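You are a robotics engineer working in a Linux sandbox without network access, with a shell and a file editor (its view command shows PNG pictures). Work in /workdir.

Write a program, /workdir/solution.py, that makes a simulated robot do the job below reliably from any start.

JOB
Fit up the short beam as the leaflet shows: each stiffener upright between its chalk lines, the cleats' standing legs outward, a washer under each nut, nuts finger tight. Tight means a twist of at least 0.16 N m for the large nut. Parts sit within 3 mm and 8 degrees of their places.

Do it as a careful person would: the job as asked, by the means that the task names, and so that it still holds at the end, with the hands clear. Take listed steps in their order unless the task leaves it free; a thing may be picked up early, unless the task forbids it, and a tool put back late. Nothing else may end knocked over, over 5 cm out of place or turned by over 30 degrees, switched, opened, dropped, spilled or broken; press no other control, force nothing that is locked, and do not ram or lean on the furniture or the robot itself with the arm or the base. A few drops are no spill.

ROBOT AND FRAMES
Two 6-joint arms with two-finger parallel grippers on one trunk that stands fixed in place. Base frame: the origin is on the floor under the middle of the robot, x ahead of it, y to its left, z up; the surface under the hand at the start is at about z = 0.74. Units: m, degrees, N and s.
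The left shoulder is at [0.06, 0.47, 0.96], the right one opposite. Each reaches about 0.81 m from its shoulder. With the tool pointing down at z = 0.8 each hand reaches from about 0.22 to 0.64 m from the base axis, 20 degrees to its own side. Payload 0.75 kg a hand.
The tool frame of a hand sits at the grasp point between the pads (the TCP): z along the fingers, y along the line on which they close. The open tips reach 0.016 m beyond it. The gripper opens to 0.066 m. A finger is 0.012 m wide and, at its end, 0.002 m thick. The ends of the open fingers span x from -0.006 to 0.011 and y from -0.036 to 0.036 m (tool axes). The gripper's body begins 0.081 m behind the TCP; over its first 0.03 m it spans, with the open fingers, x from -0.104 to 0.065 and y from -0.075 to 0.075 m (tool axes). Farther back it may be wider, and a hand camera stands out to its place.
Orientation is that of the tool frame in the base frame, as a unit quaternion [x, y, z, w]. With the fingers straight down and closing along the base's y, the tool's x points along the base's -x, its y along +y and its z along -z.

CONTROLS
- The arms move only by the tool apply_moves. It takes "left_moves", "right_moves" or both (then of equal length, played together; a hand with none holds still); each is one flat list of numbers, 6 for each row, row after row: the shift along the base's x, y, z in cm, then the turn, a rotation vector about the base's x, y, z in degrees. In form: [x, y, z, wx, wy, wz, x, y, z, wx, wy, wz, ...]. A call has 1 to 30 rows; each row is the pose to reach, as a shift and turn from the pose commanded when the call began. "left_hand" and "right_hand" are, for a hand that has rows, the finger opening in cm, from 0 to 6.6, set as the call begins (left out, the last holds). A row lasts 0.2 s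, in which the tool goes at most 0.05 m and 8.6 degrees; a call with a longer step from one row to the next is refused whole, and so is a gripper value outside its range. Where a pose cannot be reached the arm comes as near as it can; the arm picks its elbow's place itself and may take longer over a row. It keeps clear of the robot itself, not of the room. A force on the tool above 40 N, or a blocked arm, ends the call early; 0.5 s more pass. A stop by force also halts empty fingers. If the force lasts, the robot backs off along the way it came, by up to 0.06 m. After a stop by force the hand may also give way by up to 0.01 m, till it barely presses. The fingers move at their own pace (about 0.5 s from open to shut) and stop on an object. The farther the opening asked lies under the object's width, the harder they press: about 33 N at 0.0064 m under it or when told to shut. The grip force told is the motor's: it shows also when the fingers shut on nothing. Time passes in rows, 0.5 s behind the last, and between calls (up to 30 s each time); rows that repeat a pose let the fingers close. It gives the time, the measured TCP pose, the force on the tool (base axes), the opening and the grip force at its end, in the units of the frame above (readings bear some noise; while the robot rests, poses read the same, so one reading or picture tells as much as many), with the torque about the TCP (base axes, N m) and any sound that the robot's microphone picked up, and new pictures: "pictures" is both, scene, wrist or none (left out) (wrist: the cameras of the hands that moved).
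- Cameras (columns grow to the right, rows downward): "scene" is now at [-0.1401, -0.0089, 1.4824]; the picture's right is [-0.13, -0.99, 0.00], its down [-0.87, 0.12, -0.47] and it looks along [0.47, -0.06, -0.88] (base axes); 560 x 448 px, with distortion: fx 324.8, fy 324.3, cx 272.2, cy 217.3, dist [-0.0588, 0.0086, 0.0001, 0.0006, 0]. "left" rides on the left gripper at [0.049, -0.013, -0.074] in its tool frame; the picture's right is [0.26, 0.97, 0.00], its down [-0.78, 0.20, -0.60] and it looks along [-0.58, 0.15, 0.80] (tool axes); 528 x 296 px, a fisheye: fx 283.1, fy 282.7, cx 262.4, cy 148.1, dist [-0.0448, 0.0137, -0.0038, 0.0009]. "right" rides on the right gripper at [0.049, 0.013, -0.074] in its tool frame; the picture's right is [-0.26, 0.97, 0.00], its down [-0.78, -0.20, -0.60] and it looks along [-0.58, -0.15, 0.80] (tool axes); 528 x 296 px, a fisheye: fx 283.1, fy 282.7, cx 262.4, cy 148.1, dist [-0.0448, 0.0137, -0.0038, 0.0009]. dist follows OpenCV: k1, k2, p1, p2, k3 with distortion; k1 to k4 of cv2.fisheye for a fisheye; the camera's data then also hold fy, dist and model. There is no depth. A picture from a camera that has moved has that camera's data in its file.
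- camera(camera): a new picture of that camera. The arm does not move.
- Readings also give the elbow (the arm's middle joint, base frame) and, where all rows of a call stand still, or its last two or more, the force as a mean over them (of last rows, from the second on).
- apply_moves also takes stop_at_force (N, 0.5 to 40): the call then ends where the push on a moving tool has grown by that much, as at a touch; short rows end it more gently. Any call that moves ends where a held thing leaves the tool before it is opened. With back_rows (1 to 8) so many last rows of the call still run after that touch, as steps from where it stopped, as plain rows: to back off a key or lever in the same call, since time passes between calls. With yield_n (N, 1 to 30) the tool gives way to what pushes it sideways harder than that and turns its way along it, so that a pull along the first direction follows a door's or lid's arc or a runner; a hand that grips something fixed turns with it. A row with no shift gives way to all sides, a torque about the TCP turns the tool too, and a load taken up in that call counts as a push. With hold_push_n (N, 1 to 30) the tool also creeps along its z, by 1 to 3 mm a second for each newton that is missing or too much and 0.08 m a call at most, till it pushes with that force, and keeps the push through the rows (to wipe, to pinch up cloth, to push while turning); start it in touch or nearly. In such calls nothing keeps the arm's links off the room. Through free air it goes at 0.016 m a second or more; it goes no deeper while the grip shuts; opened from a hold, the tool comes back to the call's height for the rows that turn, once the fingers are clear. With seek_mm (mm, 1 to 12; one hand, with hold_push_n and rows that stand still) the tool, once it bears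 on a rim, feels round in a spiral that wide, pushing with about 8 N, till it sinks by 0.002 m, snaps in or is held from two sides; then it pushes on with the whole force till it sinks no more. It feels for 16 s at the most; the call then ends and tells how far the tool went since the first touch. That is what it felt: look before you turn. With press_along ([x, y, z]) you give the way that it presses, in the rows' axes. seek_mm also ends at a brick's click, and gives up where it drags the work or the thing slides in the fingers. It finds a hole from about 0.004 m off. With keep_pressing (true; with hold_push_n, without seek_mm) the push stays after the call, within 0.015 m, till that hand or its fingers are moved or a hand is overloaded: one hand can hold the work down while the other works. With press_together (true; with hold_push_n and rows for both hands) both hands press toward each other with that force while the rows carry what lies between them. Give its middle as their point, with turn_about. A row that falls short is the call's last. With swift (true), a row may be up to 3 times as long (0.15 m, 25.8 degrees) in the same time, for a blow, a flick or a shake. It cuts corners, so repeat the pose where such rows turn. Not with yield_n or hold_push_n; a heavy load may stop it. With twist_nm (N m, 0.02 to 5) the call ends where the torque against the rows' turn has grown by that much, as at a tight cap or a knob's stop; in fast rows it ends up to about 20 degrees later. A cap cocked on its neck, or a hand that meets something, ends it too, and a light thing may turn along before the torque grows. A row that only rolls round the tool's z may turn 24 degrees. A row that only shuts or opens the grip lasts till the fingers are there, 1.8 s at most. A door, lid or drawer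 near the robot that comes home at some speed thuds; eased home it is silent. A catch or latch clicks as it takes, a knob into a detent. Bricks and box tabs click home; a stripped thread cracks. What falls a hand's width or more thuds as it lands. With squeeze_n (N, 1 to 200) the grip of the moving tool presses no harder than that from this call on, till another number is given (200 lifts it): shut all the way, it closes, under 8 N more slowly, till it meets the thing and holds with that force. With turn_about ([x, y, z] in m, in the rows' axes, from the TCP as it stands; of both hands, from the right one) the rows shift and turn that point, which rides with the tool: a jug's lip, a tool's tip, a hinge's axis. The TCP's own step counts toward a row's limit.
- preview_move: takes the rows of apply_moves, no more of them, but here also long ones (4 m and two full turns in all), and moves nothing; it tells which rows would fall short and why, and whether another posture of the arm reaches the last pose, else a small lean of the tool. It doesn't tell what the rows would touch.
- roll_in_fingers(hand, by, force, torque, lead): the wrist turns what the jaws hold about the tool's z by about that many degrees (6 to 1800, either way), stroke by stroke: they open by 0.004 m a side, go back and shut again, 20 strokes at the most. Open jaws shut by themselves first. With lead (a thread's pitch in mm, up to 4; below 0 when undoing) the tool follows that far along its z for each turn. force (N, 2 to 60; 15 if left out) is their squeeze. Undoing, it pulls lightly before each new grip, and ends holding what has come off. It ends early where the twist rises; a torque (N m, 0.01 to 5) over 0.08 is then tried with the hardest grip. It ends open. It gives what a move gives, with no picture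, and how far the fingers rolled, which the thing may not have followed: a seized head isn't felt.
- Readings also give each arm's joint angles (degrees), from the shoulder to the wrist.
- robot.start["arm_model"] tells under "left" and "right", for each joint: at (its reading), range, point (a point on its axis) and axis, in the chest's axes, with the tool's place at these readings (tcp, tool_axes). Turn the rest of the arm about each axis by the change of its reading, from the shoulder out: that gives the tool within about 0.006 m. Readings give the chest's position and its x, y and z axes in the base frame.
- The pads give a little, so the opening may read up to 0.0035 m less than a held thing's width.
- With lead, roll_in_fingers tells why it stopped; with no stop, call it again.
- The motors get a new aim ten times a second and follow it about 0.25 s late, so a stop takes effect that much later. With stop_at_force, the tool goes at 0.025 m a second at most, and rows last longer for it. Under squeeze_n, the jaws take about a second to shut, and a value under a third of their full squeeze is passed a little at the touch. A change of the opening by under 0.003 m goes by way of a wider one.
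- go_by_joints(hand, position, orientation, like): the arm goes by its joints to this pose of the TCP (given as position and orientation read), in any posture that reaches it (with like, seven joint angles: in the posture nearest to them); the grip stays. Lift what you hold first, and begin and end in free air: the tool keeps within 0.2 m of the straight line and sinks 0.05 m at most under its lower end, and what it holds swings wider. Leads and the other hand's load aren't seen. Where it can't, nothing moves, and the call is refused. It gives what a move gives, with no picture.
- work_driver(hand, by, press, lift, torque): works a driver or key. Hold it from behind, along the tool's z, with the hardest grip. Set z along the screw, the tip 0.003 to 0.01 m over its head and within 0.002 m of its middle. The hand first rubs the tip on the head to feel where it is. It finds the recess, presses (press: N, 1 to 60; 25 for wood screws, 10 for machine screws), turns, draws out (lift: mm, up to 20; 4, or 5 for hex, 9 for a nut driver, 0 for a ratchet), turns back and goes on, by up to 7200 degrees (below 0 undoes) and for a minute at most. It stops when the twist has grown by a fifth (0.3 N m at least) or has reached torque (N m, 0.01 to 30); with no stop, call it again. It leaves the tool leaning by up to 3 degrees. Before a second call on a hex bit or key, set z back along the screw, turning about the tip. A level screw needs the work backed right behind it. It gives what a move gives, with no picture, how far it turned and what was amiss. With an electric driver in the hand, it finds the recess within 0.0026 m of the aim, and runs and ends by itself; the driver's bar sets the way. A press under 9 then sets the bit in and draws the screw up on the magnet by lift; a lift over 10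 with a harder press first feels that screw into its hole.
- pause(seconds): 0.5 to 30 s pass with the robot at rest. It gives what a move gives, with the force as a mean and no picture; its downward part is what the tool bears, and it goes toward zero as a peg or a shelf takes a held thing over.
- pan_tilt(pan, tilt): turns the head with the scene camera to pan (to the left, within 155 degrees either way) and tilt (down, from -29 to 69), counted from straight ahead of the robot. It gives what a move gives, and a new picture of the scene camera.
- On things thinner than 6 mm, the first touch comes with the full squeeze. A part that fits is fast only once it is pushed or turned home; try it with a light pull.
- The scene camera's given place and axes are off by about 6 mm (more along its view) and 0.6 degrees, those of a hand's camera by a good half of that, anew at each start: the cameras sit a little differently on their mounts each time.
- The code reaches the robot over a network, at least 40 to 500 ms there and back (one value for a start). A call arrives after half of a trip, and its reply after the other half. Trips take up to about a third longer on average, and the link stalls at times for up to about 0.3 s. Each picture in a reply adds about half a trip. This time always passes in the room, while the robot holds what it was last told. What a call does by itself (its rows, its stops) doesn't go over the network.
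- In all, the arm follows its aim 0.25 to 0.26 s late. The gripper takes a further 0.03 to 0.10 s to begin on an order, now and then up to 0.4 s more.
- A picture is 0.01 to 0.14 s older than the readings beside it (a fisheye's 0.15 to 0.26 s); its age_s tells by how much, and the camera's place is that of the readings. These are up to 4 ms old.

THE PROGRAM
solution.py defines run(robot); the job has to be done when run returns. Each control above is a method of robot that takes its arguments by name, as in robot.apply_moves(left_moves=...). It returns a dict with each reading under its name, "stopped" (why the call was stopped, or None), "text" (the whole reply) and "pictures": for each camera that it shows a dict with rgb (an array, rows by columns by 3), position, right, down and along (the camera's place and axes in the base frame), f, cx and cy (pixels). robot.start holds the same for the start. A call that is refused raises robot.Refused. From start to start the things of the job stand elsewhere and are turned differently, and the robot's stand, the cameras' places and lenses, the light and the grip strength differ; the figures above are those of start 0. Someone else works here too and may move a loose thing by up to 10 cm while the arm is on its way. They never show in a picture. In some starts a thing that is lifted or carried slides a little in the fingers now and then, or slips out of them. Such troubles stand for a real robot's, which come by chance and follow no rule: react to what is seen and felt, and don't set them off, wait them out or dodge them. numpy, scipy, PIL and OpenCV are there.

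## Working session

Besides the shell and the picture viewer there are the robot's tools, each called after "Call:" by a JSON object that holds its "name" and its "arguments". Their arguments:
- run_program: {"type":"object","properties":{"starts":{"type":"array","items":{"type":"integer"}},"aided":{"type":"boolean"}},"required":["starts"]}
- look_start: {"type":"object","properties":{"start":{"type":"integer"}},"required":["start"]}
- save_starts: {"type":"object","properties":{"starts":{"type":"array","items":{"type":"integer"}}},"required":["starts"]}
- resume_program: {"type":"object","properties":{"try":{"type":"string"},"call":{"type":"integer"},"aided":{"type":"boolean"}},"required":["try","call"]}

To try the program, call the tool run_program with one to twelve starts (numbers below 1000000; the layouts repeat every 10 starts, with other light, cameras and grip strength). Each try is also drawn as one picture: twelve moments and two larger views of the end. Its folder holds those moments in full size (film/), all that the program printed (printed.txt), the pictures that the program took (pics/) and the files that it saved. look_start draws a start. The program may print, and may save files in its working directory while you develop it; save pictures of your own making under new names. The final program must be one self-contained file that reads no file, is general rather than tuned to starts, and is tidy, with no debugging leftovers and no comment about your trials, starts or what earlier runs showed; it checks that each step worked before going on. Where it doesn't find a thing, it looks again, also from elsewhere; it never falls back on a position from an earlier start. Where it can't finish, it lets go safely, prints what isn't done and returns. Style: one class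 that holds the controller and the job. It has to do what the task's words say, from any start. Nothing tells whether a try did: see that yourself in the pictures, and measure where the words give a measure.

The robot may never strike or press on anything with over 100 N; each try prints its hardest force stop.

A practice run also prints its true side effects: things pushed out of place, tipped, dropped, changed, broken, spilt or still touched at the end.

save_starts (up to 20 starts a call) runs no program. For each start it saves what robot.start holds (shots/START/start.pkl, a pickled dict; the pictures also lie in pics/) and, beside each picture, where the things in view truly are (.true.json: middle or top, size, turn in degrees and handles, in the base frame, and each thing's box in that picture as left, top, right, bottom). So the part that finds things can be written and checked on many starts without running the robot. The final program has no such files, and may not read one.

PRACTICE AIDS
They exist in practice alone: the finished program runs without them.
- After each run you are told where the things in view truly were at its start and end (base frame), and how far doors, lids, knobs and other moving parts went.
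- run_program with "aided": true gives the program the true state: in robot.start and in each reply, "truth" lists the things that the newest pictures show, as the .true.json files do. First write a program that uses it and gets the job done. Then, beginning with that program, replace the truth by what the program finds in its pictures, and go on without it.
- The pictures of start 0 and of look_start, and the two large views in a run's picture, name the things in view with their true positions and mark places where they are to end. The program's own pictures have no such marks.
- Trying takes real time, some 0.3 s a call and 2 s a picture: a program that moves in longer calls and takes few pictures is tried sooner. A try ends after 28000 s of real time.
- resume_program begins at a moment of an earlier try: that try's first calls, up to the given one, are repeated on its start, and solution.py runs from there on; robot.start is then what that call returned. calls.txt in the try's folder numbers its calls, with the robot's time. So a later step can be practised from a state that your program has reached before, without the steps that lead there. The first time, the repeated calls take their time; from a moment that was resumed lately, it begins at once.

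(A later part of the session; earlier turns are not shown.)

```bash
cd /workdir; cat src/c_vision.py
```

```text
# ---------------------------------------------------------------- pictures and edge fitting

def picture(data):
    u, _, v = np.linalg.svd(np.array([data["right"], data["down"], data["along"]], float).T)
    rgb = np.asarray(data["rgb"], np.float32)
    return SimpleNamespace(told=frame(data["position"], u @ v), pose=frame(data["position"], u @ v),
                           focal=np.array([data["f"], data.get("fy", data["f"])]),
                           centre=np.array([data["cx"], data["cy"]]), lens=np.array(data["dist"], float),
                           fisheye=data["model"] == "fisheye", rgb=cv2.GaussianBlur(rgb, (0, 0), 0.6),
                           free=np.ones(rgb.shape[:2], np.uint8))


def copied(pic):
    return SimpleNamespace(**{**vars(pic), "free": pic.free.copy()})


def project(pic, points):
    """Pixels of points that are given in the camera's frame."""
    x, y, z = np.moveaxis(np.atleast_2d(points), -1, 0)
    k = pic.lens
    if pic.fisheye:
        radius = np.hypot(x, y) + 1e-12
        angle = np.arctan2(radius, z)
        square = np.minimum(angle ** 2, 2.5)
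        scale = angle * (1 + square * (k[0] + square * (k[1] + square * (k[2] + square * k[3])))) / radius
        return np.stack([x * scale, y * scale], -1) * pic.focal + pic.centre
    x, y = x / np.maximum(z, 1e-3), y / np.maximum(z, 1e-3)
    square = np.minimum(x * x + y * y, 3)
    scale = 1 + square * (k[0] + square * (k[1] + square * k[4]))
    return np.stack([x * scale + 2 * k[2] * x * y + k[3] * (square + 2 * x * x),
                     y * scale + 2 * k[3] * x * y + k[2] * (square + 2 * y * y)], -1) * pic.focal + pic.centre


def pixels_of(pic, points):
    return project(pic, carry(inverse(pic.pose), points))


def points_at(pic, pixels, height):
    """Where the rays through these pixels meet a level plane."""
    matrix = np.array([[pic.focal[0], 0, pic.centre[0]], [0, pic.focal[1], pic.centre[1]], [0, 0, 1]])
    undistort = cv2.fisheye.undistortPoints if pic.fisheye else cv2.undistortPoints
    flat = undistort(np.atleast_2d(pixels).astype(float)[:, None], matrix, pic.lens)[:, 0]
    rays = np.c_[flat, np.ones(len(flat))] @ pic.pose[:3, :3].T
    return pic.pose[:3, 3] + rays * ((height - pic.pose[2, 3]) / np.minimum(rays[:, 2], -1e-3))[:, None]


def sample(image, pixels):
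    pixels = pixels.astype(np.float32)
    return cv2.remap(image, pixels[..., 0], pixels[..., 1], cv2.INTER_LINEAR, borderMode=cv2.BORDER_REPLICATE)


def in_view(pic, pixels, border=2):
    size = np.array(pic.free.shape[::-1])
    inside = ((pixels > border) & (pixels < size - 1 - border)).all(-1)
    index = np.where(inside[..., None], pixels + 0.5, 0).astype(int)
    return inside & (pic.free[index[..., 1], index[..., 0]] > 0)


def cover(pic, points, margin=2):
    """Marks the outline of a convex body, given in the camera's frame, as not to be looked at."""
    points = points[points[:, 2] > 0.002]
    if len(points) > 2:
        outline = cv2.convexHull(np.rint(project(pic, points)).astype(np.int32))
        cv2.fillConvexPoly(pic.free, outline, 0)
        cv2.polylines(pic.free, [outline], True, 0, 2 * margin + 1)


def cover_solids(pic, solids, margin=2):
    for body in solids:
        cover(pic, carry(inverse(pic.pose), wire(body, 0.02)), margin)


def hidden(solids, eye, points, shrink):
    result = np.zeros(len(points), bool)
    for planes in (body.planes for body in solids):
        slope = (points - eye) @ planes[:, :3].T
        cross = -(planes[:, :3] @ eye + planes[:, 3] + shrink) / np.where(np.abs(slope) < 1e-12, 1e-12, slope)
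        result |= np.where(slope < 0, cross, 0).max(1) < np.minimum(np.where(slope >= 0, cross, 1).min(1), 1)
    return result


def facing_edges(thing, eye):
    """The edge samples that the thing itself does not hide from an eye in its frame."""
    tables = [thing.edges]
    for foot, top, radius in thing.posts:
        axis = (top - foot) / np.linalg.norm(top - foot)
        out = eye - foot - axis * ((eye - foot) @ axis)
        share = radius / np.linalg.norm(out)
        if share < 0.7:
            for side in (-1, 1):
                offset = share * (out * share + side * np.cross(axis, out) * np.sqrt(1 - share ** 2))
                tables.append(line(foot + offset, top + offset))
    edges = np.vstack(tables)
    return edges[~hidden(thing.solids, eye, edges[:, :3], 0.0003)]


def seen_edges(pic, thing, pose, blockers):
    edges = facing_edges(thing, (inverse(pose) @ pic.pose)[:3, 3])
    points = carry(pose, edges[:, :3])
    ahead = (points - pic.pose[:3, 3]) @ pic.pose[:3, 2] > 0.01
    return edges[ahead & in_view(pic, pixels_of(pic, points)) & ~hidden(blockers, pic.pose[:3, 3], points, 0.0002)]


def linearise(pic, pose, edges):
    """Pixels, normals and weights of edge samples, and how a twist of the thing moves them across."""
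    view = inverse(pic.pose) @ pose
    points = carry(view, edges[:, :3])
    pixels = project(pic, points)
    slope = np.stack([(project(pic, points + 1e-5 * view[:3, i]) - pixels) / 1e-5 for i in range(3)], 2)
    along = np.einsum("nij,nj->ni", slope, edges[:, 3:6])
    length = np.linalg.norm(along, axis=1) + 1e-9
    normals = np.c_[-along[:, 1], along[:, 0]] / length[:, None]
    across = np.einsum("ni,nij->nj", normals, slope)
    return pixels, normals, edges[:, 7] * np.minimum(length / 5, 1), np.c_[across, np.cross(edges[:, :3], across)]


def edge_peaks(pic, pixels, normals, bright, reach):
    """For each pixel step across each sample: the exact offset of an edge there, and how sure it is."""
    track = pixels[:, None] + np.arange(-reach - 3, reach + 4.0)[None, :, None] * normals[:, None]
    aside = 1.2 * np.c_[normals[:, 1], -normals[:, 0]][:, None]
    colour = sum(sample(pic.rgb, track + k * aside) for k in (-1, 0, 1)) / 3
    step = np.sqrt((((colour[:, 3:-1] - colour[:, 1:-3]) / 2) ** 2).mean(2))
    light = colour[..., 1:].mean(2)
    ridge = np.maximum(2 * light[:, 2:-2] - light[:, :-4] - light[:, 4:], 0) / 4
    strength = np.where(bright[:, None] > 0, ridge, step)
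    before, here, after = strength[:, :-2], strength[:, 1:-1], strength[:, 2:]
    known = in_view(pic, track[:, 3:-3], 0)
    peak = (here > before) & (here >= after) & (here > 1.5) & known
    offset = np.arange(-reach, reach + 1) + peak * 0.5 * (before - after) / np.minimum(before - 2 * here + after, -1e-6)
    return offset, peak * np.minimum(here / 10, 1) ** 0.7, known


def refine(pic, thing, guess, spread, blockers=(), start=None, reaches=(6, 3, 3)):
    """Fits a thing's pose to the picture. The columns of spread are its likely twists from the guess."""
    state = np.zeros(spread.shape[1]) if start is None else start
    for reach in reaches:
        pose = guess @ twist(spread @ state)
        edges = seen_edges(pic, thing, pose, blockers)
        if len(edges) < 6:
            return None
        pixels, normals, weight, slope = linearise(pic, pose, edges)
        offset, sure, _ = edge_peaks(pic, pixels, normals, edges[:, 6], reach)
        effect, step, each = slope @ spread, np.zeros_like(state), np.arange(len(edges))
        for scale in np.geomspace(max(reach / 2, 1), max(reach / 6, 0.6), 5):
            match = sure / (1 + ((offset - (effect @ step)[:, None]) / scale) ** 2) ** 2
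            best = each, match.argmax(1)
            trust = weight * match[best] / max(scale, 0.7) ** 2
            step = np.linalg.solve((effect.T * trust) @ effect + np.eye(len(state)),
                                   effect.T @ (trust * offset[best]) - state)
        state = state + step
    miss = offset[best] - effect @ step
    score = weight @ (sure[best] * np.exp(-0.5 * (miss / 0.8) ** 2))
    return SimpleNamespace(pose=guess @ twist(spread @ state), state=state, info=(slope.T * trust) @ slope,
                           size=weight.sum(), value=score - 0.5 * state @ state, quality=score / weight.sum(),
                           share=weight @ ((np.abs(miss) < 1.2) & (sure[best] > 0)) / weight.sum())


def search(pic, thing, guess, spread, blockers=(), tries=4):
    """Like refine, but first samples the whole spread for the best starting poses."""
    edges = seen_edges(pic, thing, guess, blockers)
    if len(edges) < 6:
        return None
    pixels, normals, weight, slope = linearise(pic, guess, edges)
    effect = slope @ spread
    _, gains, ways = np.linalg.svd(effect * np.sqrt(weight / weight.sum())[:, None], full_matrices=False)
    reach = int(np.clip(3 * np.linalg.norm(effect, axis=1).max(), 4, 70))
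    _, sure, known = edge_peaks(pic, pixels, normals, edges[:, 6], reach)
    reward = np.where(known, 3.2 * cv2.GaussianBlur(sure.astype(np.float32), (9, 1), 1.3), 0.15)

    def ranked(states):
        index = np.clip(np.rint(states @ effect.T + reach), 0, 2 * reach).astype(int)
        return states[np.argsort(0.5 * (states ** 2).sum(1) - reward[np.arange(len(edges)), index] @ weight)]

    random = np.random.default_rng(0)
    states = np.r_[np.zeros((1, len(gains))), random.normal(size=(3000, len(gains))) * 1.2 * (gains > 1)] @ ways
    for jitter in (2, 1, 0.5):
        kept = ranked(states)[:60]
        noise = random.normal(size=(25 * len(kept), len(gains))) * np.minimum(jitter / (gains + 1e-9), 0.5)
        states = np.r_[kept, np.repeat(kept, 25, 0) + noise @ ways]
    states, fits = ranked(states), []
    while len(states) and len(fits) < tries:
        fits.append(refine(pic, thing, guess, spread, blockers, states[0], (5, 3, 3)))
        states = states[((states - states[0]) @ effect.T) ** 2 @ weight > 6 * weight.sum()]
    return max(filter(None, fits), key=lambda fit: fit.value, default=None)


def spread_of(shift, turn):
    """A spread from standard deviations of shift (m) and turn (degrees), each one number or three."""
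    return np.diag(np.r_[np.broadcast_to(shift, 3), np.broadcast_to(turn, 3) * DEG])


def edge_field(pic):
    """The edges' directions as doubled angles, so that blurring keeps them; nothing where the picture is covered."""
    gx, gy = (cv2.Sobel(pic.rgb, cv2.CV_32F, *way, scale=1 / 8) for way in ((1, 0), (0, 1)))
    xx, yy, xy = (gx * gx).mean(2), (gy * gy).mean(2), (gx * gy).mean(2)
    return np.dstack([xx - yy, 2 * xy]) * (pic.free / (xx + yy + 9))[..., None]


def hunt(pic, field, thing, centre, yaws, half):
    """Tries a thing all over a level square round a pose, at each further yaw. Gives (match, pose), best first."""
    distance = np.linalg.norm(centre[:3, 3] - pic.pose[:3, 3])
    step = max(np.ptp(thing.edges[:, :2]) / 50, 1.3 * distance / pic.focal[0], half / 14)
    blur = 0.55 * step * pic.focal[0] / distance
    field = cv2.GaussianBlur(field, (0, 0), blur) * np.hypot(blur, 1)
    shifts = np.array(list(product(np.arange(-(half // step), half // step + 1) * step, repeat=2)), np.float32)
    results = []
    for yaw in yaws:
        pose = frame(centre[:3, 3], rot_z(yaw) @ centre[:3, :3])
        edges = facing_edges(thing, (inverse(pose) @ pic.pose)[:3, 3])
        edges = edges[::len(edges) // 90 + 1]
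        pixels, normals, weight, _ = linearise(pic, pose, edges)
        points = carry(pose, edges[:, :3])
        slope = np.array([(pixels_of(pic, points + 0.001 * way) - pixels).ravel() / 0.001 for way in np.eye(3)[:2]])
        track = (shifts @ slope.astype(np.float32)).reshape(len(shifts), -1, 2) + pixels.astype(np.float32)
        seen = cv2.remap(field, track, None, cv2.INTER_LINEAR).reshape(len(shifts), -1)
        doubled = np.c_[normals[:, 0] ** 2 - normals[:, 1] ** 2, 2 * normals.prod(1)] * weight[:, None]
        match = seen @ doubled.ravel() / weight.sum()
        results.append((match.max(), shifted(pose, np.r_[shifts[match.argmax()], 0])))
    return sorted(results, key=lambda result: -result[0])


def yaws_of(kind, within=180):
    """The turns to try for a thing, close enough that one of them fits its outline."""
    span = min(PERIOD[kind], 2 * within)
    count = int(np.ceil(span / (10 if kind in ("cleat", "washer", "nut") else 5)))
    return (np.arange(count) - count // 2) * span / count * DEG


def polish(pic, thing, pose, blockers=(), height=0.0006):
    """Refines a resting thing's pose from what hunt found."""
    spread = np.kron(np.eye(2), pose[:3, :3].T) @ spread_of((0.002, 0.002, height), (0.2, 0.2, 3))
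    return search(pic, thing, pose, spread, blockers, tries=2)


def tones(pic, beam):
    """The picture's colours as multiples of the bench's colour."""
    pixels = np.argwhere(pic.free[::4, ::4])[:, ::-1] * 4
    points = points_at(pic, pixels, beam[2, 3] - BEARER)
    near = (np.linalg.norm(points - beam[:3, 3], axis=1) < 0.5) & (np.abs(points[:, 0] - beam[0, 3]) < 0.22)
    colours = pic.rgb[pixels[near, 1], pixels[near, 0]] if near.sum() > 50 else pic.rgb.reshape(-1, 3)
    return pic.rgb / np.maximum(np.median(colours, 0), 1)


def find_bench(pic, beam):
    """The room over the bench as a solid: it spans the large plain patches of the bench's colour."""
    tone = tones(pic, beam)
    plain = (np.abs(tone - 1).max(2) < 0.35) & (np.ptp(tone, axis=2) < 0.15) & (pic.free > 0)
    plain &= np.linalg.norm(edge_field(pic), axis=2) < 0.45
    _, labels, stats, centres = cv2.connectedComponentsWithStats(cv2.erode(plain.astype(np.uint8), np.ones((3, 3))), 4)
    height = beam[2, 3] - BEARER
    areas = stats[:, 4] * (np.abs(points_at(pic, centres, height) - beam[:3, 3]) < (0.3, 0.5, 1)).all(1)
    large = np.isin(labels, 1 + np.flatnonzero(areas[1:] > 0.3 * areas[1:].max()))
    points = points_at(pic, np.argwhere(cv2.dilate(large.astype(np.uint8), np.ones((5, 5))))[:, ::-1], height)
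    return hull(np.r_[points, points + 0.2 * UP])


def keep_to(pic, area):
    """Marks all but the floor of a solid as not to be looked at."""
    points = points_at(pic, np.argwhere(pic.free >= 0)[:, ::-1], area.low[2]) + 0.01 * UP
    pic.free &= (depth_in(area, points) > 0).reshape(pic.free.shape)


def scan(pic, kind, beam, area):
    """Fits of a thing that stands on the bench within an area (a solid), best first."""
    thing, tone = SHAPES[kind], tones(pic, beam).mean(2)
    low, high = TONE.get(kind, (0, np.inf))
    likely = cv2.dilate(((tone > low) & (tone < high)).astype(np.uint8) * pic.free, np.ones((9, 9)))
    field = edge_field(pic) * likely[..., None]
    size, tall = np.ptp(thing.edges[:, :2]), thing.edges[:, 2].max()
    pixels = np.argwhere(np.linalg.norm(field, axis=2) > 0.5)[:, ::-1]
    points = points_at(pic, pixels, beam[2, 3] - BEARER + tall / 2) if len(pixels) else np.zeros((0, 3))
    points = points[depth_in(area, points) > 0]
    half, found = np.clip(size / 3, 0.012, 0.035), []
    cells, counts = np.unique(np.rint(points[:, :2] / (1.5 * half)), axis=0, return_counts=True)
    for cell, count in sorted(zip(cells.tolist(), counts), key=lambda item: -item[1])[:80]:
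        centre = np.r_[np.array(cell) * 1.5 * half, beam[2, 3] - BEARER]
        if count > 0.4 * half * pic.focal[0] / np.linalg.norm(centre - pic.pose[:3, 3]):
            found += hunt(pic, field, thing, level(centre), yaws_of(kind), half)[:3]
    starts = []
    for _, pose in sorted(found, key=lambda result: -result[0]):
        if len(starts) < 24 and sum(apart(pose, other) < size / 3 for other in starts) < 3:
            starts.append(pose)
    fits = (polish(pic, thing, pose) for pose in starts)
    return sorted(filter(None, fits), key=lambda fit: -fit.value)


def darkness(pic, beam, pose):
    """The brightness of a nut's top against the bench's."""
    top = pixels_of(pic, carry(pose, ring((0, 0, NUT_TALL), 0.01)[:, :3]))
    return np.median(sample(tones(pic, beam).mean(2), top[None]))


def contrast(pic, pose):
    """The brightness of a nut against what lies round it."""
    corners = pixels_of(pic, carry(pose, SHAPES["nut"].solids[0].corners))
    middle, light, masks = corners.mean(0), pic.rgb.mean(2), []
    for scale in (0.9, 1.2, 1.7):
        outline = cv2.convexHull(np.rint(middle + scale * (corners - middle)).astype(np.int32))
        masks.append(cv2.fillConvexPoly(np.zeros_like(pic.free), outline, 1) * pic.free > 0)
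    inner, outer = light[masks[0]], light[masks[2] & ~masks[1]]
    return np.median(inner) / max(np.percentile(outer, 70), 1) if min(len(inner), len(outer)) > 4 else np.inf


def cells_of(points):
    """The cells of a ground map under these points."""
    return np.clip(np.rint((points[..., :2] + (0, 0.8)) / 0.002), 0, (499, 799)).astype(np.int32)


def ground_map(solids, floor):
    """The heights on which a falling part comes to rest, all over the workplace."""
    heights = np.full((500, 800), floor, np.float32)
    for body in sorted(solids, key=lambda body: body.high[2]):
        cv2.fillConvexPoly(heights, cv2.convexHull(cells_of(body.corners)[:, ::-1].copy()), float(body.high[2]))
    return heights


def lifts_to_ground(ground, kind, pose, shifts):
    """For each level shift of a part, how far it must rise to rest on the ground. Its rim may overlap a little."""
    points = carry(pose, filling(kind))
    points[:, :2] += 0.12 * (points.mean(0) - points)[:, :2]
    cells = (cells_of(points) @ (800, 1))[None] + (np.rint(shifts / 0.002).astype(int) @ (800, 1))[:, None]
    return (ground.take(cells, mode="clip") - points[:, 2].astype(np.float32)).max(1)


def grounded(ground, kind, pose):
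    return shifted(pose, lifts_to_ground(ground, kind, pose, np.zeros((1, 2)))[0] * UP)


def mask_edges(pic, thing, pose, blockers):
    """Marks the edges of a known thing as not to be looked at."""
    edges = seen_edges(pic, thing, pose, blockers)
    ends = [np.rint(pixels_of(pic, carry(pose, edges[:, :3] + k * edges[:, 3:6]))) for k in (-0.5, 0.5)]
    cv2.polylines(pic.free, np.stack(ends, 1).astype(np.int32), False, 0, 3 if pic.fisheye else 2)


def attitudes(kind, uneven):
    """The ways in which a fallen part may be turned; on uneven ground it may also lean."""
    heavy, leans = KINDS[kind].mass > 0, [(0, 0)]
    if uneven:
        leans = [(a, b) for a, b in product((0, 17, -17, 34, -34), repeat=2) if abs(a) + abs(b) < 40] if heavy else leans
    for index, rest in enumerate(RESTS[kind]):
        span = 180 if kind == "nut" and index else PERIOD[kind]
        for (a, b), yaw in product(leans, np.arange(0, span, 10 if kind == "stiffener" else 15)):
            yield rot_z(yaw * DEG) @ rot_x(a * DEG) @ rot_y(b * DEG) @ rest


def hunt_fallen(pic, field, kind, ground, centre, half):
    """Like hunt, for a part that has fallen on the ground about a point, in any attitude."""
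    thing, middle, distance = SHAPES[kind], filling(kind).mean(0), np.linalg.norm(centre - pic.pose[:3, 3])
    step = max(1.3 * distance / pic.focal[0], half / 11)
    blur = 0.55 * step * pic.focal[0] / distance
    field = cv2.GaussianBlur(field, (0, 0), blur) * np.hypot(blur, 1)
    shifts = np.array(list(product(np.arange(-(half // step), half // step + 1) * step, repeat=2)))
    (x0, y0), (x1, y1) = cells_of(centre + np.outer((-1, 1), [half + 0.05] * 3))
    results = []
    for axes in attitudes(kind, pic.fisheye and np.ptp(ground[x0:x1 + 1, y0:y1 + 1]) > 0.003):
        pose = frame(centre - axes @ middle, axes)
        moves = np.c_[shifts, lifts_to_ground(ground, kind, pose, shifts)]
        edges = facing_edges(thing, (inverse(pose) @ pic.pose)[:3, 3])
        edges = edges[::len(edges) // 60 + 1]
        _, normals, weight, _ = linearise(pic, pose, edges)
        track = pixels_of(pic, carry(pose, edges[:, :3]) + moves[:, None]).astype(np.float32)
        doubled = np.c_[normals[:, 0] ** 2 - normals[:, 1] ** 2, 2 * normals.prod(1)] * weight[:, None]
        match = cv2.remap(field, track, None, cv2.INTER_LINEAR).reshape(len(moves), -1) @ doubled.ravel() / weight.sum()
        results.append((match.max(), shifted(pose, moves[match.argmax()])))
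    return results


def polish_fallen(pic, kind, pose, ground, blockers):
    """Refines a fallen part's pose: lying evenly in one of its rests if that fits as well, else askew."""
    askew = search(pic, SHAPES[kind], pose, spread_of(0.0035, 7), blockers, tries=3)
    if not askew:
        return None
    middle = filling(kind).mean(0)
    up = askew.pose[:3, :3] @ RESTS[kind][rest_of(kind, askew.pose)][2]
    evened = moved(askew.pose @ frame(middle), np.r_[0, 0, 0, np.cross(up, UP)]) @ frame(-middle)
    even = polish(pic, SHAPES[kind], grounded(ground, kind, evened), blockers) if up[2] > 0.94 else None
    if even and even.value > askew.value - 0.08 * askew.size:
        return even
    return askew if abs((grounded(ground, kind, askew.pose) - askew.pose)[2, 3]) < 0.012 else None


def rummage(pic, kind, ground, area, blockers):
    """Fits of a fallen part within an area (a solid), wherever the picture has unexplained edges; best first."""
    field, size = edge_field(pic), np.ptp(SHAPES[kind].edges[:, :2])
    pixels, floor = np.argwhere(np.linalg.norm(field, axis=2) > 0.5)[:, ::-1], ground.min()
    half, places, found = np.clip(size / 2.3, 0.014, 0.05), [], []
    for height in (floor, floor + BEARER + WEB_TOP) if len(pixels) else ():
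        points = points_at(pic, pixels, height + size / 8)
        points = points[(depth_in(area, points) > 0) & (np.abs(ground[tuple(cells_of(points).T)] - height) < 0.04)]
        for cell, count in zip(*np.unique(np.rint(points[:, :2] / (1.4 * half)), axis=0, return_counts=True)):
            centre = np.r_[cell * 1.4 * half, height + size / 8]
            places.append((count * np.linalg.norm(centre - pic.pose[:3, 3]) / (half * pic.focal[0]), centre))
    for density, centre in sorted(places, key=lambda place: -place[0])[:int(0.02 / half ** 2)]:
        if density > 0.6:
            found += hunt_fallen(pic, field, kind, ground, centre, half)
    starts = []
    for _, pose in sorted(found, key=lambda result: -result[0]):
        if len(starts) < 30 and sum(apart(pose, other) < size / 4 for other in starts) < size / 0.009:
            starts.append(pose)
    fits = (polish_fallen(pic, kind, pose, ground, blockers) for pose in starts)
    return sorted(filter(None, fits), key=lambda fit: -fit.value)


def find_leaflet(pic, beam):
    thing = SHAPES["leaflet"]
    found = hunt(pic, edge_field(pic), thing, shifted(beam, (0.23, 0, -BEARER)), yaws_of("leaflet", 30), 0.18)
    fits = [search(pic, thing, pose, spread_of((0.012, 0.012, 0.0005), (0.05, 0.05, 3))) for _, pose in found[:3]]
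    return max((fit for fit in fits if fit and fit.share > 0.8), key=lambda fit: fit.value, default=None)


def find_beam(pic):
    """The beam's fit in a scene picture: it is the largest red patch within the arms' reach."""
    red, green, blue = np.moveaxis(pic.rgb, 2, 0)
    mask = ((red > 1.4 * green) & (green > 0.85 * blue) & (red > 50)).astype(np.uint8)
    mask = cv2.morphologyEx(cv2.morphologyEx(mask, cv2.MORPH_CLOSE, np.ones((3, 3))), cv2.MORPH_OPEN, np.ones((7, 7)))
    _, _, stats, centres = cv2.connectedComponentsWithStats(mask)
    patches = [(area, point) for area, point in zip(stats[1:, 4], points_at(pic, centres, BENCH_Z + 0.06)[1:])
               if 0.25 < point[0] < 0.85 and abs(point[1]) < 0.5]
    if not patches:
        return None
    x, y, _ = max(patches, key=lambda patch: patch[0])[1]
    found = hunt(pic, edge_field(pic), SHAPES["beam"], level((x, y, BENCH_Z + BEARER)), yaws_of("beam"), 0.04)
    fits = [search(pic, SHAPES["beam"], pose, spread_of((0.008, 0.008, 0.001), (0.1, 0.1, 2))) for _, pose in found[:2]]
    return max((fit for fit in fits if fit and fit.share > 0.6), key=lambda fit: fit.value, default=None)
```

```bash
cd /workdir; cat src/d_control.py
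```

```text
# ---------------------------------------------------------------- the controller and the job

PARKED = {hand: pointing((0.25, 0.47 * side, 1.02)) for hand, side in SIDE.items()}
SAFE_HEIGHT, PRESS, LIFT_TORQUE = 0.11, 0.006, 9.9
TIGHT, WRIST_FRICTION, SHORT_STROKE, FAIR_STROKE = 0.24, 0.03, 32 * DEG, 44 * DEG
VIEWS = [(-0.12, 0.17, 0.23, -25, 10, 0.066), (-0.07, 0.2, 0.18, -80, 0, 0.045), (-0.1, 0.12, 0.15, 20, 15, 0.066),
         (-0.12, 0.1, 0.18, -30, -15, 0.03), (-0.03, 0.15, 0.135, -45, 20, 0.066)]


def cheapest(options):
    return min(options, key=lambda option: option.cost, default=None)


class BeamFitter:
    """Finds the parts, moves the arms by what the hand cameras see, and fits up the beam."""

    def __init__(self, robot):
        self.robot, self.reply = robot, robot.start
        self.arms = {hand: SimpleNamespace(
            aim=read_pose(robot.start, hand), aim_known=False, opening=0.066, part=None, grip=None, hold=None,
            load=0.0, strength=LIFT_TORQUE, trim=np.zeros((2, 6)), offsets=np.zeros(6), mount=np.eye(4),
            slack=np.zeros(6)) for hand in SIDE}
        self.beam, self.beam_guess, self.bench, self.sightings, self.things = None, None, None, [], []
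        self.searched, self.inspected, self.dropped = False, False, None
        self.faults = RuntimeError, ValueError, cv2.error, robot.Refused
        self.errors, self.doubt = np.zeros(30), np.diag(self.error_priors() ** 2)

    # ------------------------------------------------------------ calibration

    @staticmethod
    def error_priors():
        """Likely sizes of the errors: the beam's pose, then each arm's joints and camera mount."""
        arm = np.r_[np.array([1.2, 1.0, 1.0, 2.5, 2.0, 3.0]) * DEG, [0.0025] * 3, [0.25 * DEG] * 3]
        return np.r_[0.008, 0.008, 0.003, 0.05 * DEG, 0.05 * DEG, 1 * DEG, arm, arm]

    @staticmethod
    def slots(hand):
        first = 6 if hand == "left" else 18
        return slice(first, first + 6), slice(first + 6, first + 12)

    def camera_pose(self, hand, q, told, slack=0.0):
        arm = self.arms[hand]
        return forward(hand, q + arm.offsets + slack) @ inverse(forward(hand, q)) @ told @ arm.mount

    def predict(self, hand, q, told):
        """How the camera should see the beam (the fingers, if q is None), and the errors' effect on that."""
        joints, mount = self.slots(hand)
        arm, effect = self.arms[hand], np.zeros((6, 30))
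        if q is None:
            view = inverse(MOUNT[hand] @ arm.mount)
        else:
            view = inverse(self.camera_pose(hand, q, told)) @ self.beam
            effect[:, :6] = np.eye(6)
            back = np.kron(np.eye(2), self.beam[:3, :3].T)
            effect[:, joints] = -back @ jacobian(hand, q + arm.offsets, self.beam[:3, 3])
        effect[:, mount] = -adjoint(inverse(view))
        return view, effect

    def calibrate(self):
        """Least squares over all sightings for the beam's pose, the joints' offsets and the camera mounts."""
        prior, before = np.diag(self.error_priors() ** -2.0), self.beam
        for _ in range(3):
            normal, pull = prior.copy(), -prior @ self.errors
            for hand, q, told, seen, info in self.sightings:
                view, effect = self.predict(hand, q, told)
                miss = untwist(inverse(view) @ seen)
                weighted = effect.T @ info / np.sqrt(1 + miss @ info @ miss / 20)
                normal, pull = normal + weighted @ effect, pull + weighted @ miss
            self.doubt = np.linalg.inv(normal)
            self.errors = self.errors + self.doubt @ pull
            self.beam = self.beam_guess @ twist(self.errors[:6])
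            for hand, arm in self.arms.items():
                joints, mount = self.slots(hand)
                arm.offsets, arm.mount = self.errors[joints], twist(self.errors[mount])
        for thing in self.things:
            thing.pose = self.beam @ inverse(before) @ thing.pose

    def record(self, hand, q, told, seen, info, play):
        """Keeps a sighting, trusted no further than the play (a spread) that the model leaves out."""
        info = 0.4 * info
        info = info - info @ play @ np.linalg.solve(np.eye(play.shape[1]) + play.T @ info @ play, play.T @ info)
        self.sightings.append((hand, q, told, seen, info))
        self.calibrate()

    def sight_fingers(self, hand, pic):
        view, effect = self.predict(hand, None, None)
        play = spread_of((0.0002, 0.0005, 0.0003), 0.1)
        spread = np.linalg.cholesky(effect @ self.doubt @ effect.T + play @ play.T)
        bare = SimpleNamespace(**{**vars(pic), "pose": np.eye(4), "free": np.ones_like(pic.free)})
        fit = search(bare, finger_shape(round(self.arms[hand].opening, 4))[0], view, spread)
        if fit and fit.share > 0.75:
            self.record(hand, None, None, fit.pose, fit.info, play)
        return fit

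    def sight_beam(self, hand, pic):
        """Finds the camera's true pose from the beam; a hand without a load learns from it for good."""
        arm, q = self.arms[hand], self.joints(hand)
        view, effect = self.predict(hand, q, pic.told)
        bend = np.array([0.04, 0.04, 0.05, 0.1, 0.1, 0.1]) * DEG * (1 + 5 * arm.load)
        play = effect[:, self.slots(hand)[0]] * bend
        spread = np.linalg.cholesky(effect @ self.doubt @ effect.T + play @ play.T)
        fit = search(pic, SHAPES["beam"], pic.pose @ view, spread, self.solids(fixed=False), tries=6)
        if not fit or fit.size < 25 or fit.share < 0.6:
            return None
        seen = inverse(pic.pose) @ fit.pose
        if not arm.load:
            self.record(hand, q, pic.told, seen, fit.info, play)
            view = self.predict(hand, q, pic.told)[0]
        weighted = play.T @ fit.info * 0.4
        arm.slack = bend * np.linalg.solve(np.eye(6) + weighted @ play, weighted @ untwist(inverse(view) @ seen))
        pic.pose = self.camera_pose(hand, q, pic.told, arm.slack)
        return fit

    def hand_picture(self, hand):
        """The hand's newest picture with its true pose, the fingers masked out."""
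        if hand not in self.reply.get("pictures", {}):
            self.reply = {**self.reply, **self.robot.camera(camera=hand)}
        arm, pic = self.arms[hand], picture(self.reply["pictures"][hand])
        pic.pose = self.camera_pose(hand, self.joints(hand), pic.told, arm.slack)
        for body in finger_shape(round(self.reply[hand + "_grip_width"], 3))[1]:
            cover(pic, carry(inverse(MOUNT[hand] @ arm.mount), body))
        return pic

    def learn_arm(self, hand):
        """Looks at the beam and the fingers from several postures."""
        side, seen = SIDE[hand], 0
        for x, y, z, heading, tilt, opening in VIEWS:
            goal = pointing(self.beam[:3, 3] + (x, side * y, z), side * heading * DEG, tilt * DEG)
            self.move(hand, from_polar(hand, to_polar(hand, goal), 0.58), opening=opening, look=True)
            self.sight_fingers(hand, self.hand_picture(hand))
            seen += bool(self.sight_beam(hand, self.hand_picture(hand)))
        return seen >= 3

    # ------------------------------------------------------------ motion

    def joints(self, hand):
        return read_joints(self.reply, hand)

    def tool(self, hand):
        """Where the tool truly is."""
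        arm = self.arms[hand]
        return forward(hand, self.joints(hand) + arm.offsets + arm.slack)

    def motor_angles(self, hand, tool):
        arm = self.arms[hand]
        return solve_joints(hand, tool) - arm.offsets - arm.slack

    def resting_aim(self, hand, q):
        """The aim at which the arm rests at these angles; after a stop the robot sets about the same."""
        return forward(hand, q - rest_band(hand, q, self.arms[hand].load).mean(0))

    def send(self, hand, aims, opening=None, look=False, swift=False, **options):
        """Plays the aims row by row. Returns why they were stopped, or None."""
        arm, rows, last = self.arms[hand], [], self.arms[hand].aim
        pace, options = (3, {**options, "swift": True}) if swift else (1, options)
        for aim in aims:
            rows += between(last, aim, 0.048 * pace, 8.3 * DEG * pace)
            last = aim
        while rows:
            count = next((i for i, row in enumerate(rows[:30]) if np.linalg.norm(gap(arm.aim, row)[3:]) > 2.7), 30)
            part, rows = rows[:count], rows[count:]
            call = {hand + "_moves": [float(value) for row in part
                                      for value in gap(arm.aim, row) * np.repeat([100, 1 / DEG], 3)], **options}
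            if opening is not None:
                call[hand + "_hand"], arm.opening, opening = round(100 * opening, 2), opening, None
            if look and not rows:
                call["pictures"] = "wrist"
            self.reply = self.robot.apply_moves(**call)
            arm.aim = part[-1]
            stop = self.reply["stopped"] or next((key for key in self.reply if "out of reach" in key), None)
            if stop:
                arm.aim, arm.aim_known = self.resting_aim(hand, self.joints(hand)), False
                return stop
        return None

    def overloaded(self, hand, q):
        """Whether the shoulder can only hold or lower its load here, but not raise it."""
        arm = self.arms[hand]
        return arm.load > 0 and shoulder_torque(hand, q, arm.load) > arm.strength

    def track_for(self, hand, poses):
        """Motor angles from here through the poses. An overloaded shoulder stays, and the tool leans instead."""
        track = [self.joints(hand)]
        for pose in poses:
            q = self.motor_angles(hand, pose)
            if q[1] < track[-1][1] and self.overloaded(hand, track[-1]):
                q = with_shoulder_at(hand, q, track[-1][1], self.arms[hand].hold[:3, 3])
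            track.append(q)
        return np.array(track)

    def follow(self, hand, poses, opening=None, wait=0, look=False, free=True, **options):
        """Leads the tool through these true poses, each joint's aim set ahead by its sag and friction.
        In free air it learns from where the arm ends up, and a stop is a fault; otherwise the stop is returned."""
        arm, start, track = self.arms[hand], self.joints(hand), self.track_for(hand, poses)
        low, high = rest_band(hand, start, arm.load) + arm.trim
        place = np.clip((start - solve_joints(hand, arm.aim) - low) / (high - low), 0.15, 0.85)
        aims, turned = [arm.aim] * wait, start.copy()
        for previous, q in zip(track, track[1:]):
            going = np.abs(q - turned) > (0.03 if free else 0.12) * DEG
            new_place = np.where(going, q < turned, place)
            if np.abs(new_place - place)[1:3].max() > 0.4:
                low, high = rest_band(hand, previous, arm.load) + arm.trim
                aims.append(forward(hand, previous - low - new_place * (high - low)))
            place, turned = new_place, np.where(going, q, turned)
            low, high = rest_band(hand, q, arm.load) + arm.trim
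            aims.append(forward(hand, q - low - place * (high - low)))
        stop = self.send(hand, aims + aims[-1:] * (free + look), opening, look, **options)
        if stop and "blocked" in stop and (torque := shoulder_torque(hand, self.joints(hand), arm.load)) > 9:
            arm.strength = min(arm.strength, torque - 0.2)
        if free and stop:
            raise RuntimeError(f"the {hand} arm's move ended early: {stop}")
        if free:
            miss = gap(forward(hand, track[-1]), forward(hand, self.joints(hand)))[:3]
            lever = jacobian(hand, track[-1])[:3, :3]
            share = np.linalg.solve(lever.T @ lever + 0.006 * np.eye(3), lever.T @ miss)
            for joint in np.flatnonzero(np.isin(place[:3], (0, 1)) & (np.linalg.norm(miss) < 0.008)):
                arm.trim[int(place[joint]), joint] += 0.35 * share[joint]
            arm.trim += np.outer([-0.5, 0.5], np.maximum(arm.trim[0] - arm.trim[1] - 0.6 * (high - low), 0))
        return stop

    def move(self, hand, goal, stride=0.03, **options):
        return self.follow(hand, between(self.tool(hand), goal, stride), **options)

    def settle(self, hand, goal, within=0.0007, tries=4):
        """Creeps onto a pose in free air."""
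        for _ in range(tries):
            miss = gap(*(forward(hand, q) for q in self.track_for(hand, [goal])))
            if np.linalg.norm(miss[:3] * (1, 1, 0.5)) < within and np.linalg.norm(miss[3:]) < 0.7 * DEG:
                return
            self.follow(hand, [goal])

    def relax(self, hand, opening):
        """Lets the arm bear only itself and press on nothing, then opens the fingers."""
        arm = self.arms[hand]
        arm.load = 0.0
        self.send(hand, [self.resting_aim(hand, self.joints(hand))])
        self.send(hand, [arm.aim], opening)

    def jump(self, hand, goal):
        """Goes to a pose by the joints, after which the arm's aim is known exactly."""
        arm, aim = self.arms[hand], self.resting_aim(hand, self.motor_angles(hand, goal))
        self.reply = self.robot.go_by_joints(hand=hand, position=aim[:3, 3].tolist(),
                                             orientation=Rotation.from_matrix(aim[:3, :3]).as_quat().tolist(),
                                             like=list(self.reply[hand + "_joint angles"]))
        arm.aim_known = not self.reply["stopped"]
        arm.aim = aim if arm.aim_known else self.resting_aim(hand, self.joints(hand))

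    def bulk(self, hand):
        """The shapes that go with the hand, and their poses in the tool frame."""
        arm = self.arms[hand]
        if arm.part:
            return [(hand_shape(hand, arm.grip.width), np.eye(4)), (SHAPES[arm.part.kind], arm.hold)]
        return [(hand_shape(hand, round(arm.opening, 3)), np.eye(4))]

    def aloft(self, hand, tool):
        """The pose raised, if need be, till the hand and its load are above all that lies on the bench."""
        lowest = min(carry(tool @ pose, thing.points)[:, 2].min() for thing, pose in self.bulk(hand))
        return shifted(tool, max(self.beam[2, 3] + SAFE_HEIGHT - lowest, 0) * UP)

    def travel(self, hand, goal, **options):
        """Rises, swings round the shoulder clear of the leaflet, and comes down on the goal."""
        arm, start = self.arms[hand], self.tool(hand)
        first, last = (to_polar(hand, self.aloft(hand, pose)) for pose in (start, goal))
        way = last - first
        count = int(max(np.linalg.norm(way[:3] * (1, max(first[0], last[0]), 1)) / 0.035,
                        np.hypot(way[1] + way[3], way[4]) / (7.5 * DEG))) + 2
        tall = [PLATFORM] + [body for thing in self.things if thing.kind == "leaflet"
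                             for body in placed(SHAPES["leaflet"], thing.pose)]
        swings = []
        for pull, lift in ((0, 0), (0.04, 0), (0, 0.04), (0.08, 0.03), (0.14, 0.06)):
            swing = [from_polar(hand, first + way * share + np.sin(np.pi * share) * np.array([-pull, 0, lift, 0, 0, 0]))
                     for share in np.linspace(0, 1, count + 1)]
            swing = [from_polar(hand, to_polar(hand, self.aloft(hand, pose))) for pose in swing]
            room = min(clearance(thing, tool @ pose, tall) for tool in swing[1:-1] for thing, pose in self.bulk(hand))
            swings.append((room, swing))
            if room > 0.01:
                break
        swing = max(swings, key=lambda option: option[0])[1]
        poses = between(start, swing[0], 0.03)
        if not arm.aim_known:
            self.follow(hand, poses, free=False)
            self.jump(hand, self.tool(hand))
            poses = []
        self.follow(hand, poses + swing + between(swing[-1], goal, 0.03), **options)

    def hop(self, hand, goal, **options):
        """Takes a load low and straight to a goal that is near and freely reached, else travels there."""
        start, solids = self.tool(hand), self.solids()
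        raised = shifted(start, 0.025 * UP)
        poses = between(raised, goal, 0.015)
        if apart(start, goal) < 0.12 and all(self.strain(hand, tool) < 1 and clearance(thing, tool @ pose, solids) > 0.006
                                             for tool in poses for thing, pose in self.bulk(hand)):
            return self.follow(hand, between(start, raised, 0.01) + poses, **options)
        return self.travel(hand, goal, **options)

    def park(self, hand):
        if np.linalg.norm(self.tool(hand)[:3, 3] - PARKED[hand][:3, 3]) > 0.03:
            self.travel(hand, PARKED[hand])
```

```bash
cd /workdir; cat src/e_find.py
```

```text
    # ------------------------------------------------------------ finding things

    def add(self, kind, pose, holder=None, stray=False):
        """A stray has fallen, and may lie anywhere in any attitude."""
        self.things.append(SimpleNamespace(kind=kind, pose=pose, holder=holder, stray=stray, seat=None,
                                           seen_close=False, tight=False))
        return self.things[-1]

    def forget(self, part):
        self.things, self.searched = [thing for thing in self.things if thing is not part], False
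        if part.stray and self.dropped is None:
            self.dropped = part.pose[:3, 3]

    def lose(self, part, point):
        """Forgets a part that has fallen from a point, and notes the place below it."""
        self.forget(part)
        over_beam = depth_in(placed(CHANNEL, self.beam)[0], point[None] + 0.03 * UP)[0] > 0
        self.dropped = np.r_[point[:2], self.beam[2, 3] + (WEB_TOP if over_beam else -BEARER)]

    def all_of(self, kind):
        return [thing for thing in self.things if thing.kind == kind]

    def seat_of(self, part):
        return self.beam @ KINDS[part.kind].seats[part.seat]

    def loose(self, kind):
        return [part for part in self.all_of(kind) if part.seat is None]

    def missing(self, kind):
        return len(KINDS[kind].seats) - len(self.all_of(kind))

    def scene_picture(self):
        """A picture from the head, with its pose put right by the beam, and the parked hands masked out."""
        pic = picture(self.robot.camera(camera="scene")["pictures"]["scene"])
        spread = adjoint(inverse(self.beam) @ pic.pose) @ spread_of(0.008, 0.8)
        fit = search(pic, SHAPES["beam"], self.beam, spread, self.solids(fixed=False))
        if fit and fit.share > 0.5:
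            pic.pose = self.beam @ inverse(fit.pose) @ pic.pose
        for hand in SIDE:
            cover_solids(pic, placed(hand_shape(hand, 0.066), self.tool(hand)), 4)
        return pic

    def find_workplace(self):
        """Finds the beam, the leaflet and the bench."""
        for pan, tilt in ((0, 50), (0, 42), (15, 55), (-15, 55)):
            fit = find_beam(picture(self.robot.pan_tilt(pan=pan, tilt=tilt)["pictures"]["scene"]))
            if fit:
                break
        else:
            raise RuntimeError("the beam was not found")
        self.beam = self.beam_guess = level((*fit.pose[:2, 3], BENCH_Z + BEARER), wrap(yaw_of(fit.pose), np.pi))
        pic = self.scene_picture()
        cover_solids(pic, placed(SHAPES["beam"], self.beam), 1)
        if fit := find_leaflet(pic, self.beam):
            cover_solids(pic, placed(SHAPES["leaflet"], self.add("leaflet", fit.pose).pose))
        self.bench = find_bench(pic, self.beam)

    def notice_fixtures(self, pic):
        """Adds the washers' rack and the stiffeners' holders, with what they hold, if they are still unknown."""
        for kind, count, form, content in (("rack", 1, "rack", "washer"), ("holder", 1, "full holder", "stiffener"),
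                                           ("holder", 2, "full holder", "stiffener")):
            if len(self.all_of(kind)) >= count or not self.missing(content):
                continue
            view = copied(pic)
            cover_solids(view, self.solids(), 1)
            keep_to(view, self.bench)
            fits = scan(view, form, self.beam, self.bench)
            if fits and fits[0].quality > 0.45:
                fixture = self.add(kind, level((*fits[0].pose[:2, 3], BENCH_Z), yaw_of(fits[0].pose)))
                places = [(x, 0, PEG_Z) for x in PEGS_X] if kind == "rack" else [(0, 0, SLOT_Z)]
                for place in places[:self.missing(content)]:
                    self.add(content, fixture.pose @ level(place), fixture)

    def convincing(self, pic, kind, fit):
        if kind == "nut" and not pic.fisheye and (fit.quality < 0.56 or darkness(pic, self.beam, fit.pose) > 0.7):
            return False
        if kind == "nut" and pic.fisheye and self.on_bench(fit.pose):
            return fit.size > 8 and fit.share > 0.7 and contrast(pic, fit.pose) < 0.68
        return fit.size > 4 and fit.share > 0.66 and fit.quality > 0.48

    def ground(self, *without):
        return ground_map(self.solids(*without), self.beam[2, 3] - BEARER)

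    def spot(self, pic, kind, known):
        """The poses of what looks like a part of a kind on the bench, best first; of the things known only these."""
        pic, found = copied(pic), []
        area = hull(np.r_[self.bench.corners, self.bench.corners - (0.05 * pic.fisheye, 0, 0)])
        cover_solids(pic, self.solids(*known, fixed=False))
        cover_solids(pic, placed(SHAPES["beam"], self.beam), 1)
        keep_to(pic, area)
        for fit in scan(pic, kind, self.beam, area):
            others = [body for pose in found for body in placed(SHAPES[kind], pose)]
            if self.convincing(pic, kind, fit) and clearance(SHAPES[kind], shifted(fit.pose, 0.002 * UP), others) > -0.001:
                found.append(level((*fit.pose[:2, 3], self.beam[2, 3] - BEARER), yaw_of(fit.pose)))
        return found

    def unexplained(self, pic, kind, *without):
        """A picture without the known things; of those on which a part of this kind may lie, only without the edges."""
        pic, solids = copied(pic), self.solids(*without)
        mask_edges(pic, SHAPES["beam"], self.beam, solids)
        for thing in self.things:
            if all(thing is not other for other in without):
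                if thing.seat is not None or thing.kind == "rack" and not KINDS[kind].mass:
                    mask_edges(pic, SHAPES[thing.kind], thing.pose, solids)
                else:
                    cover_solids(pic, placed(SHAPES[thing.kind], thing.pose), 3)
        return pic

    @staticmethod
    def convincing_stray(pic, kind, fit):
        """Whether a fit rests on enough edges, and on edges that run in more than one direction."""
        length = np.ptp(SHAPES[kind].edges[:, :2]) * pic.focal[0] / np.linalg.norm((fit.pose - pic.pose)[:3, 3])
        least, most = np.linalg.eigvalsh(fit.info[:3, :3])[1:]
        dark = kind != "nut" or contrast(pic, fit.pose) < 0.85
        return dark and fit.size > 0.35 * length and fit.share > 0.78 and fit.quality > 0.45 and least > 0.03 * most

    def spot_stray(self, pic, kind, area, *without):
        """The best fit of a fallen part within an area, or None."""
        view = self.unexplained(pic, kind, *without)
        fits = rummage(view, kind, self.ground(*without), area, self.solids(*without))
        return next((fit for fit in fits if self.convincing_stray(view, kind, fit)), None)

    def notice(self, pic, kind):
        """Adds the loose parts of a kind that a picture shows, in place of any that have gone from the bench."""
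        if self.dropped is not None and self.missing(kind) and (pic.fisheye or KINDS[kind].mass):
            area = hull(np.r_[self.bench.corners, self.bench.corners - (0.05 * pic.fisheye, 0, 0)])
            fit = self.spot_stray(pic, kind, area)
            if fit and all(apart(part.pose, fit.pose) > 0.018 for part in self.all_of(kind)):
                self.add(kind, fit.pose, stray=True)
            if pic.fisheye or fit:
                return
        known = [part for part in self.loose(kind) if self.on_bench(part.pose) and not part.stray]
        found, view = self.spot(pic, kind, known), copied(pic)
        cover_solids(view, self.solids(*known), 1)
        gone = [part for part in known if all(apart(part.pose, pose) > 0.018 for pose in found)
                and in_view(view, pixels_of(view, part.pose[None, :3, 3]), 10)[0]]
        for pose in found[:len(KINDS[kind].seats)]:
            if all(apart(part.pose, pose) > 0.018 for part in self.all_of(kind)):
                if not self.missing(kind) and gone:
                    self.forget(gone.pop())
                if self.missing(kind):
                    self.add(kind, pose, stray=self.dropped is not None)

    def notice_seated(self, pic, kind):
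        """Adds a part that has fallen right onto an open seat."""
        for index, rise in product(self.open_seats(kind), (0.012, 0.006, 0.0) if kind == "nut" else (0.0,)):
            seat = KINDS[kind].seats[index]
            pose = shifted(self.beam @ seat, rise * UP)
            likely = self.dropped is not None and (kind != "nut" or apart(pose, frame(self.dropped)) < 0.03)
            if likely and self.missing(kind) and index in self.open_seats(kind):
                part = self.add(kind, pose)
                part.seat = index
                if not (self.sight_nut(pic, part, 0.78) if kind == "nut" else self.is_seated(pic, part, seat, 0.002, 0.78)):
                    self.forget(part)

    def survey(self):
        for hand in SIDE:
            self.park(hand)
        pic = self.scene_picture()
        self.notice_fixtures(pic)
        for kind in ("nut", "cleat", "stiffener", "washer"):
            if self.missing(kind) or any(self.on_bench(part.pose) for part in self.loose(kind)):
                self.notice(pic, kind)

    def peer_at(self, point, distance=0.17):
        """Brings the better placed hand's camera to look at a point. Gives the hand and its picture, or None."""
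        views = []
        for hand, tilt, turn in product(SIDE, (-20, -5, 10, 25, 40), (0, 40, -40, 90, -90)):
            bearing = np.arctan2(*(point - SHOULDER[hand])[1::-1])
            tool = pointing(point, bearing + turn * DEG, tilt * DEG) @ frame((0.3 * distance, 0, -distance))
            for _ in range(3):
                tool = tool @ frame(np.array([0.4, 0, -1]) * (self.aloft(hand, tool) - tool)[2, 3])
            strain = self.strain(hand, tool)
            if strain < 0.9 and self.room(hand, 0.066, tool, self.solids()) > 0.01:
                views.append(SimpleNamespace(hand=hand, tool=tool, cost=strain + (tilt + 20) / 40 + abs(turn) / 90))
        if not views:
            return None
        view = cheapest(views)
        self.use(view.hand)
        self.travel(view.hand, view.tool, opening=0.066, look=True)
        return self.look(view.hand)

    def confirm(self, part):
        """Takes a close look at a part; if it is not there, what else the picture shows takes its place."""
        pic = self.peer_at(carry(part.pose, filling(part.kind).mean(0)), 0.13)
        if not pic or not self.sight_part(pic, part, 0.025):
            self.forget(part)
            if pic:
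                self.notice(pic, part.kind)

    def scout(self, kind):
        """Searches where a part fell, then with the head, then with the hands' cameras in the beam and all over."""
        x, y, z = self.beam[:3, 3]
        points = [None]
        if self.dropped is not None:
            points = [self.dropped, None] + list(carry(self.beam, [(0, y, WEB_TOP) for y in (-0.12, 0.12, 0)]))
        grid = np.array([(row, y + across, z - BEARER) for across in (-0.24, -0.06, 0.12, 0.3, 0.48, -0.42)
                         for row in (max(self.bench.low[0], 0.22) + 0.03, x - 0.12, x + 0.02, x + 0.14)])
        near = np.linalg.norm(grid - self.dropped, axis=1) if self.dropped is not None else grid[:, 0]
        for point in points + list(grid[np.argsort(near, kind="stable")]):
            checked = self.all_of(kind)
            if point is None:
                self.survey()
            elif pic := self.peer_at(point):
                self.notice_fixtures(pic)
                self.notice_seated(pic, kind)
                self.notice(pic, kind)
            for _ in range(4):
                if fresh := [part for part in self.loose(kind) if all(part is not other for other in checked)]:
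                    checked.append(fresh[0])
                    self.confirm(fresh[0])
            if not self.missing(kind):
                self.dropped = None
                break
        else:
            self.dropped = self.beam[:3, 3] + WEB_TOP * UP if self.dropped is None else self.dropped
        self.searched = True

    def look(self, hand):
        """The hand's picture, with the camera's pose checked against the beam and what it holds found anew."""
        arm, pic = self.arms[hand], self.hand_picture(hand)
        camera = MOUNT[hand] @ arm.mount
        rest = copied(pic)
        if arm.part:
            thing, tool = SHAPES[arm.part.kind], pic.pose @ inverse(camera)
            spread = adjoint(inverse(arm.hold)) @ spread_of((0.001, 0.0003, 0.001), (1, 1.5, 0.4))
            fits = [search(pic, thing, tool @ arm.hold, spread * (k, 1, k, 1, k, 1)) for k in (1, 4)]
            fit = max(filter(None, fits), key=lambda fit: fit.value + 2 * (fit is fits[0]), default=None)
            if fit and fit.share > 0.6:
                arm.hold = inverse(tool) @ fit.pose
            cover_solids(rest, placed(thing, tool @ arm.hold), 3)
        self.sight_beam(hand, rest)
        pic.pose = rest.pose
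        return pic

    def sight_stray(self, pic, part):
        """Like sight_part, for a part that may lie in any attitude."""
        kind, view, middle = part.kind, self.unexplained(pic, part.kind, part), carry(part.pose, filling(part.kind).mean(0))
        fit = polish_fallen(view, kind, part.pose, self.ground(part), self.solids(part))
        fit = fit if fit and self.convincing_stray(view, kind, fit) else None
        if not fit or fit.share < 0.85 or not part.seen_close:
            reach = np.array([1, 1, 4]) * (0.06 if KINDS[kind].mass else 0.025)
            other = self.spot_stray(pic, kind, box(middle - reach, middle + reach), part)
            fit = other if not fit or other and other.value > 1.05 * fit.value else fit
        if fit:
            part.pose, part.seen_close = fit.pose, True
        return bool(fit)

    def sight_part(self, pic, part, reach=0.012):
        """Finds a resting part's exact pose near where it is believed to be. Returns whether it is there."""
        if part.stray:
            return self.sight_stray(pic, part)
        kind, pose, blockers = part.kind, part.pose, self.solids(part)
        if kind == "stiffener" and part.holder:
            kind, pose, blockers = "full holder", part.pose @ level((0, 0, -SLOT_Z)), []
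        within = 180 if kind == "nut" or part.kind != "stiffener" and not part.seen_close else 8
        found = hunt(pic, edge_field(pic), SHAPES[kind], pose, yaws_of(kind, within), reach)
        fits = [polish(pic, SHAPES[kind], start, blockers, 0.001) for _, start in [(0, pose)] + found[:3]]
        fit = max(filter(None, fits), key=lambda fit: fit.value, default=None)
        expected = fit and kind == "stiffener" and part.seen_close and apart(fit.pose, pose) < 0.006
        if not fit or not (self.convincing(pic, kind, fit) or expected and fit.share > 0.6):
            return False
        if kind == "full holder":
            part.holder.pose, fit.pose = fit.pose, fit.pose @ level((0, 0, SLOT_Z))
            fit = refine(pic, SHAPES["stiffener"], fit.pose, spread_of((0.0005, 0.0003, 0.0003), 0.2),
                         self.solids(part), reaches=(4, 3)) or fit
        turn = wrap(yaw_of(fit.pose) - yaw_of(part.pose), PERIOD[part.kind] * DEG) * (part.kind != "washer")
        part.pose, part.seen_close = level(fit.pose[:3, 3], yaw_of(part.pose) + turn), True
        return True
```

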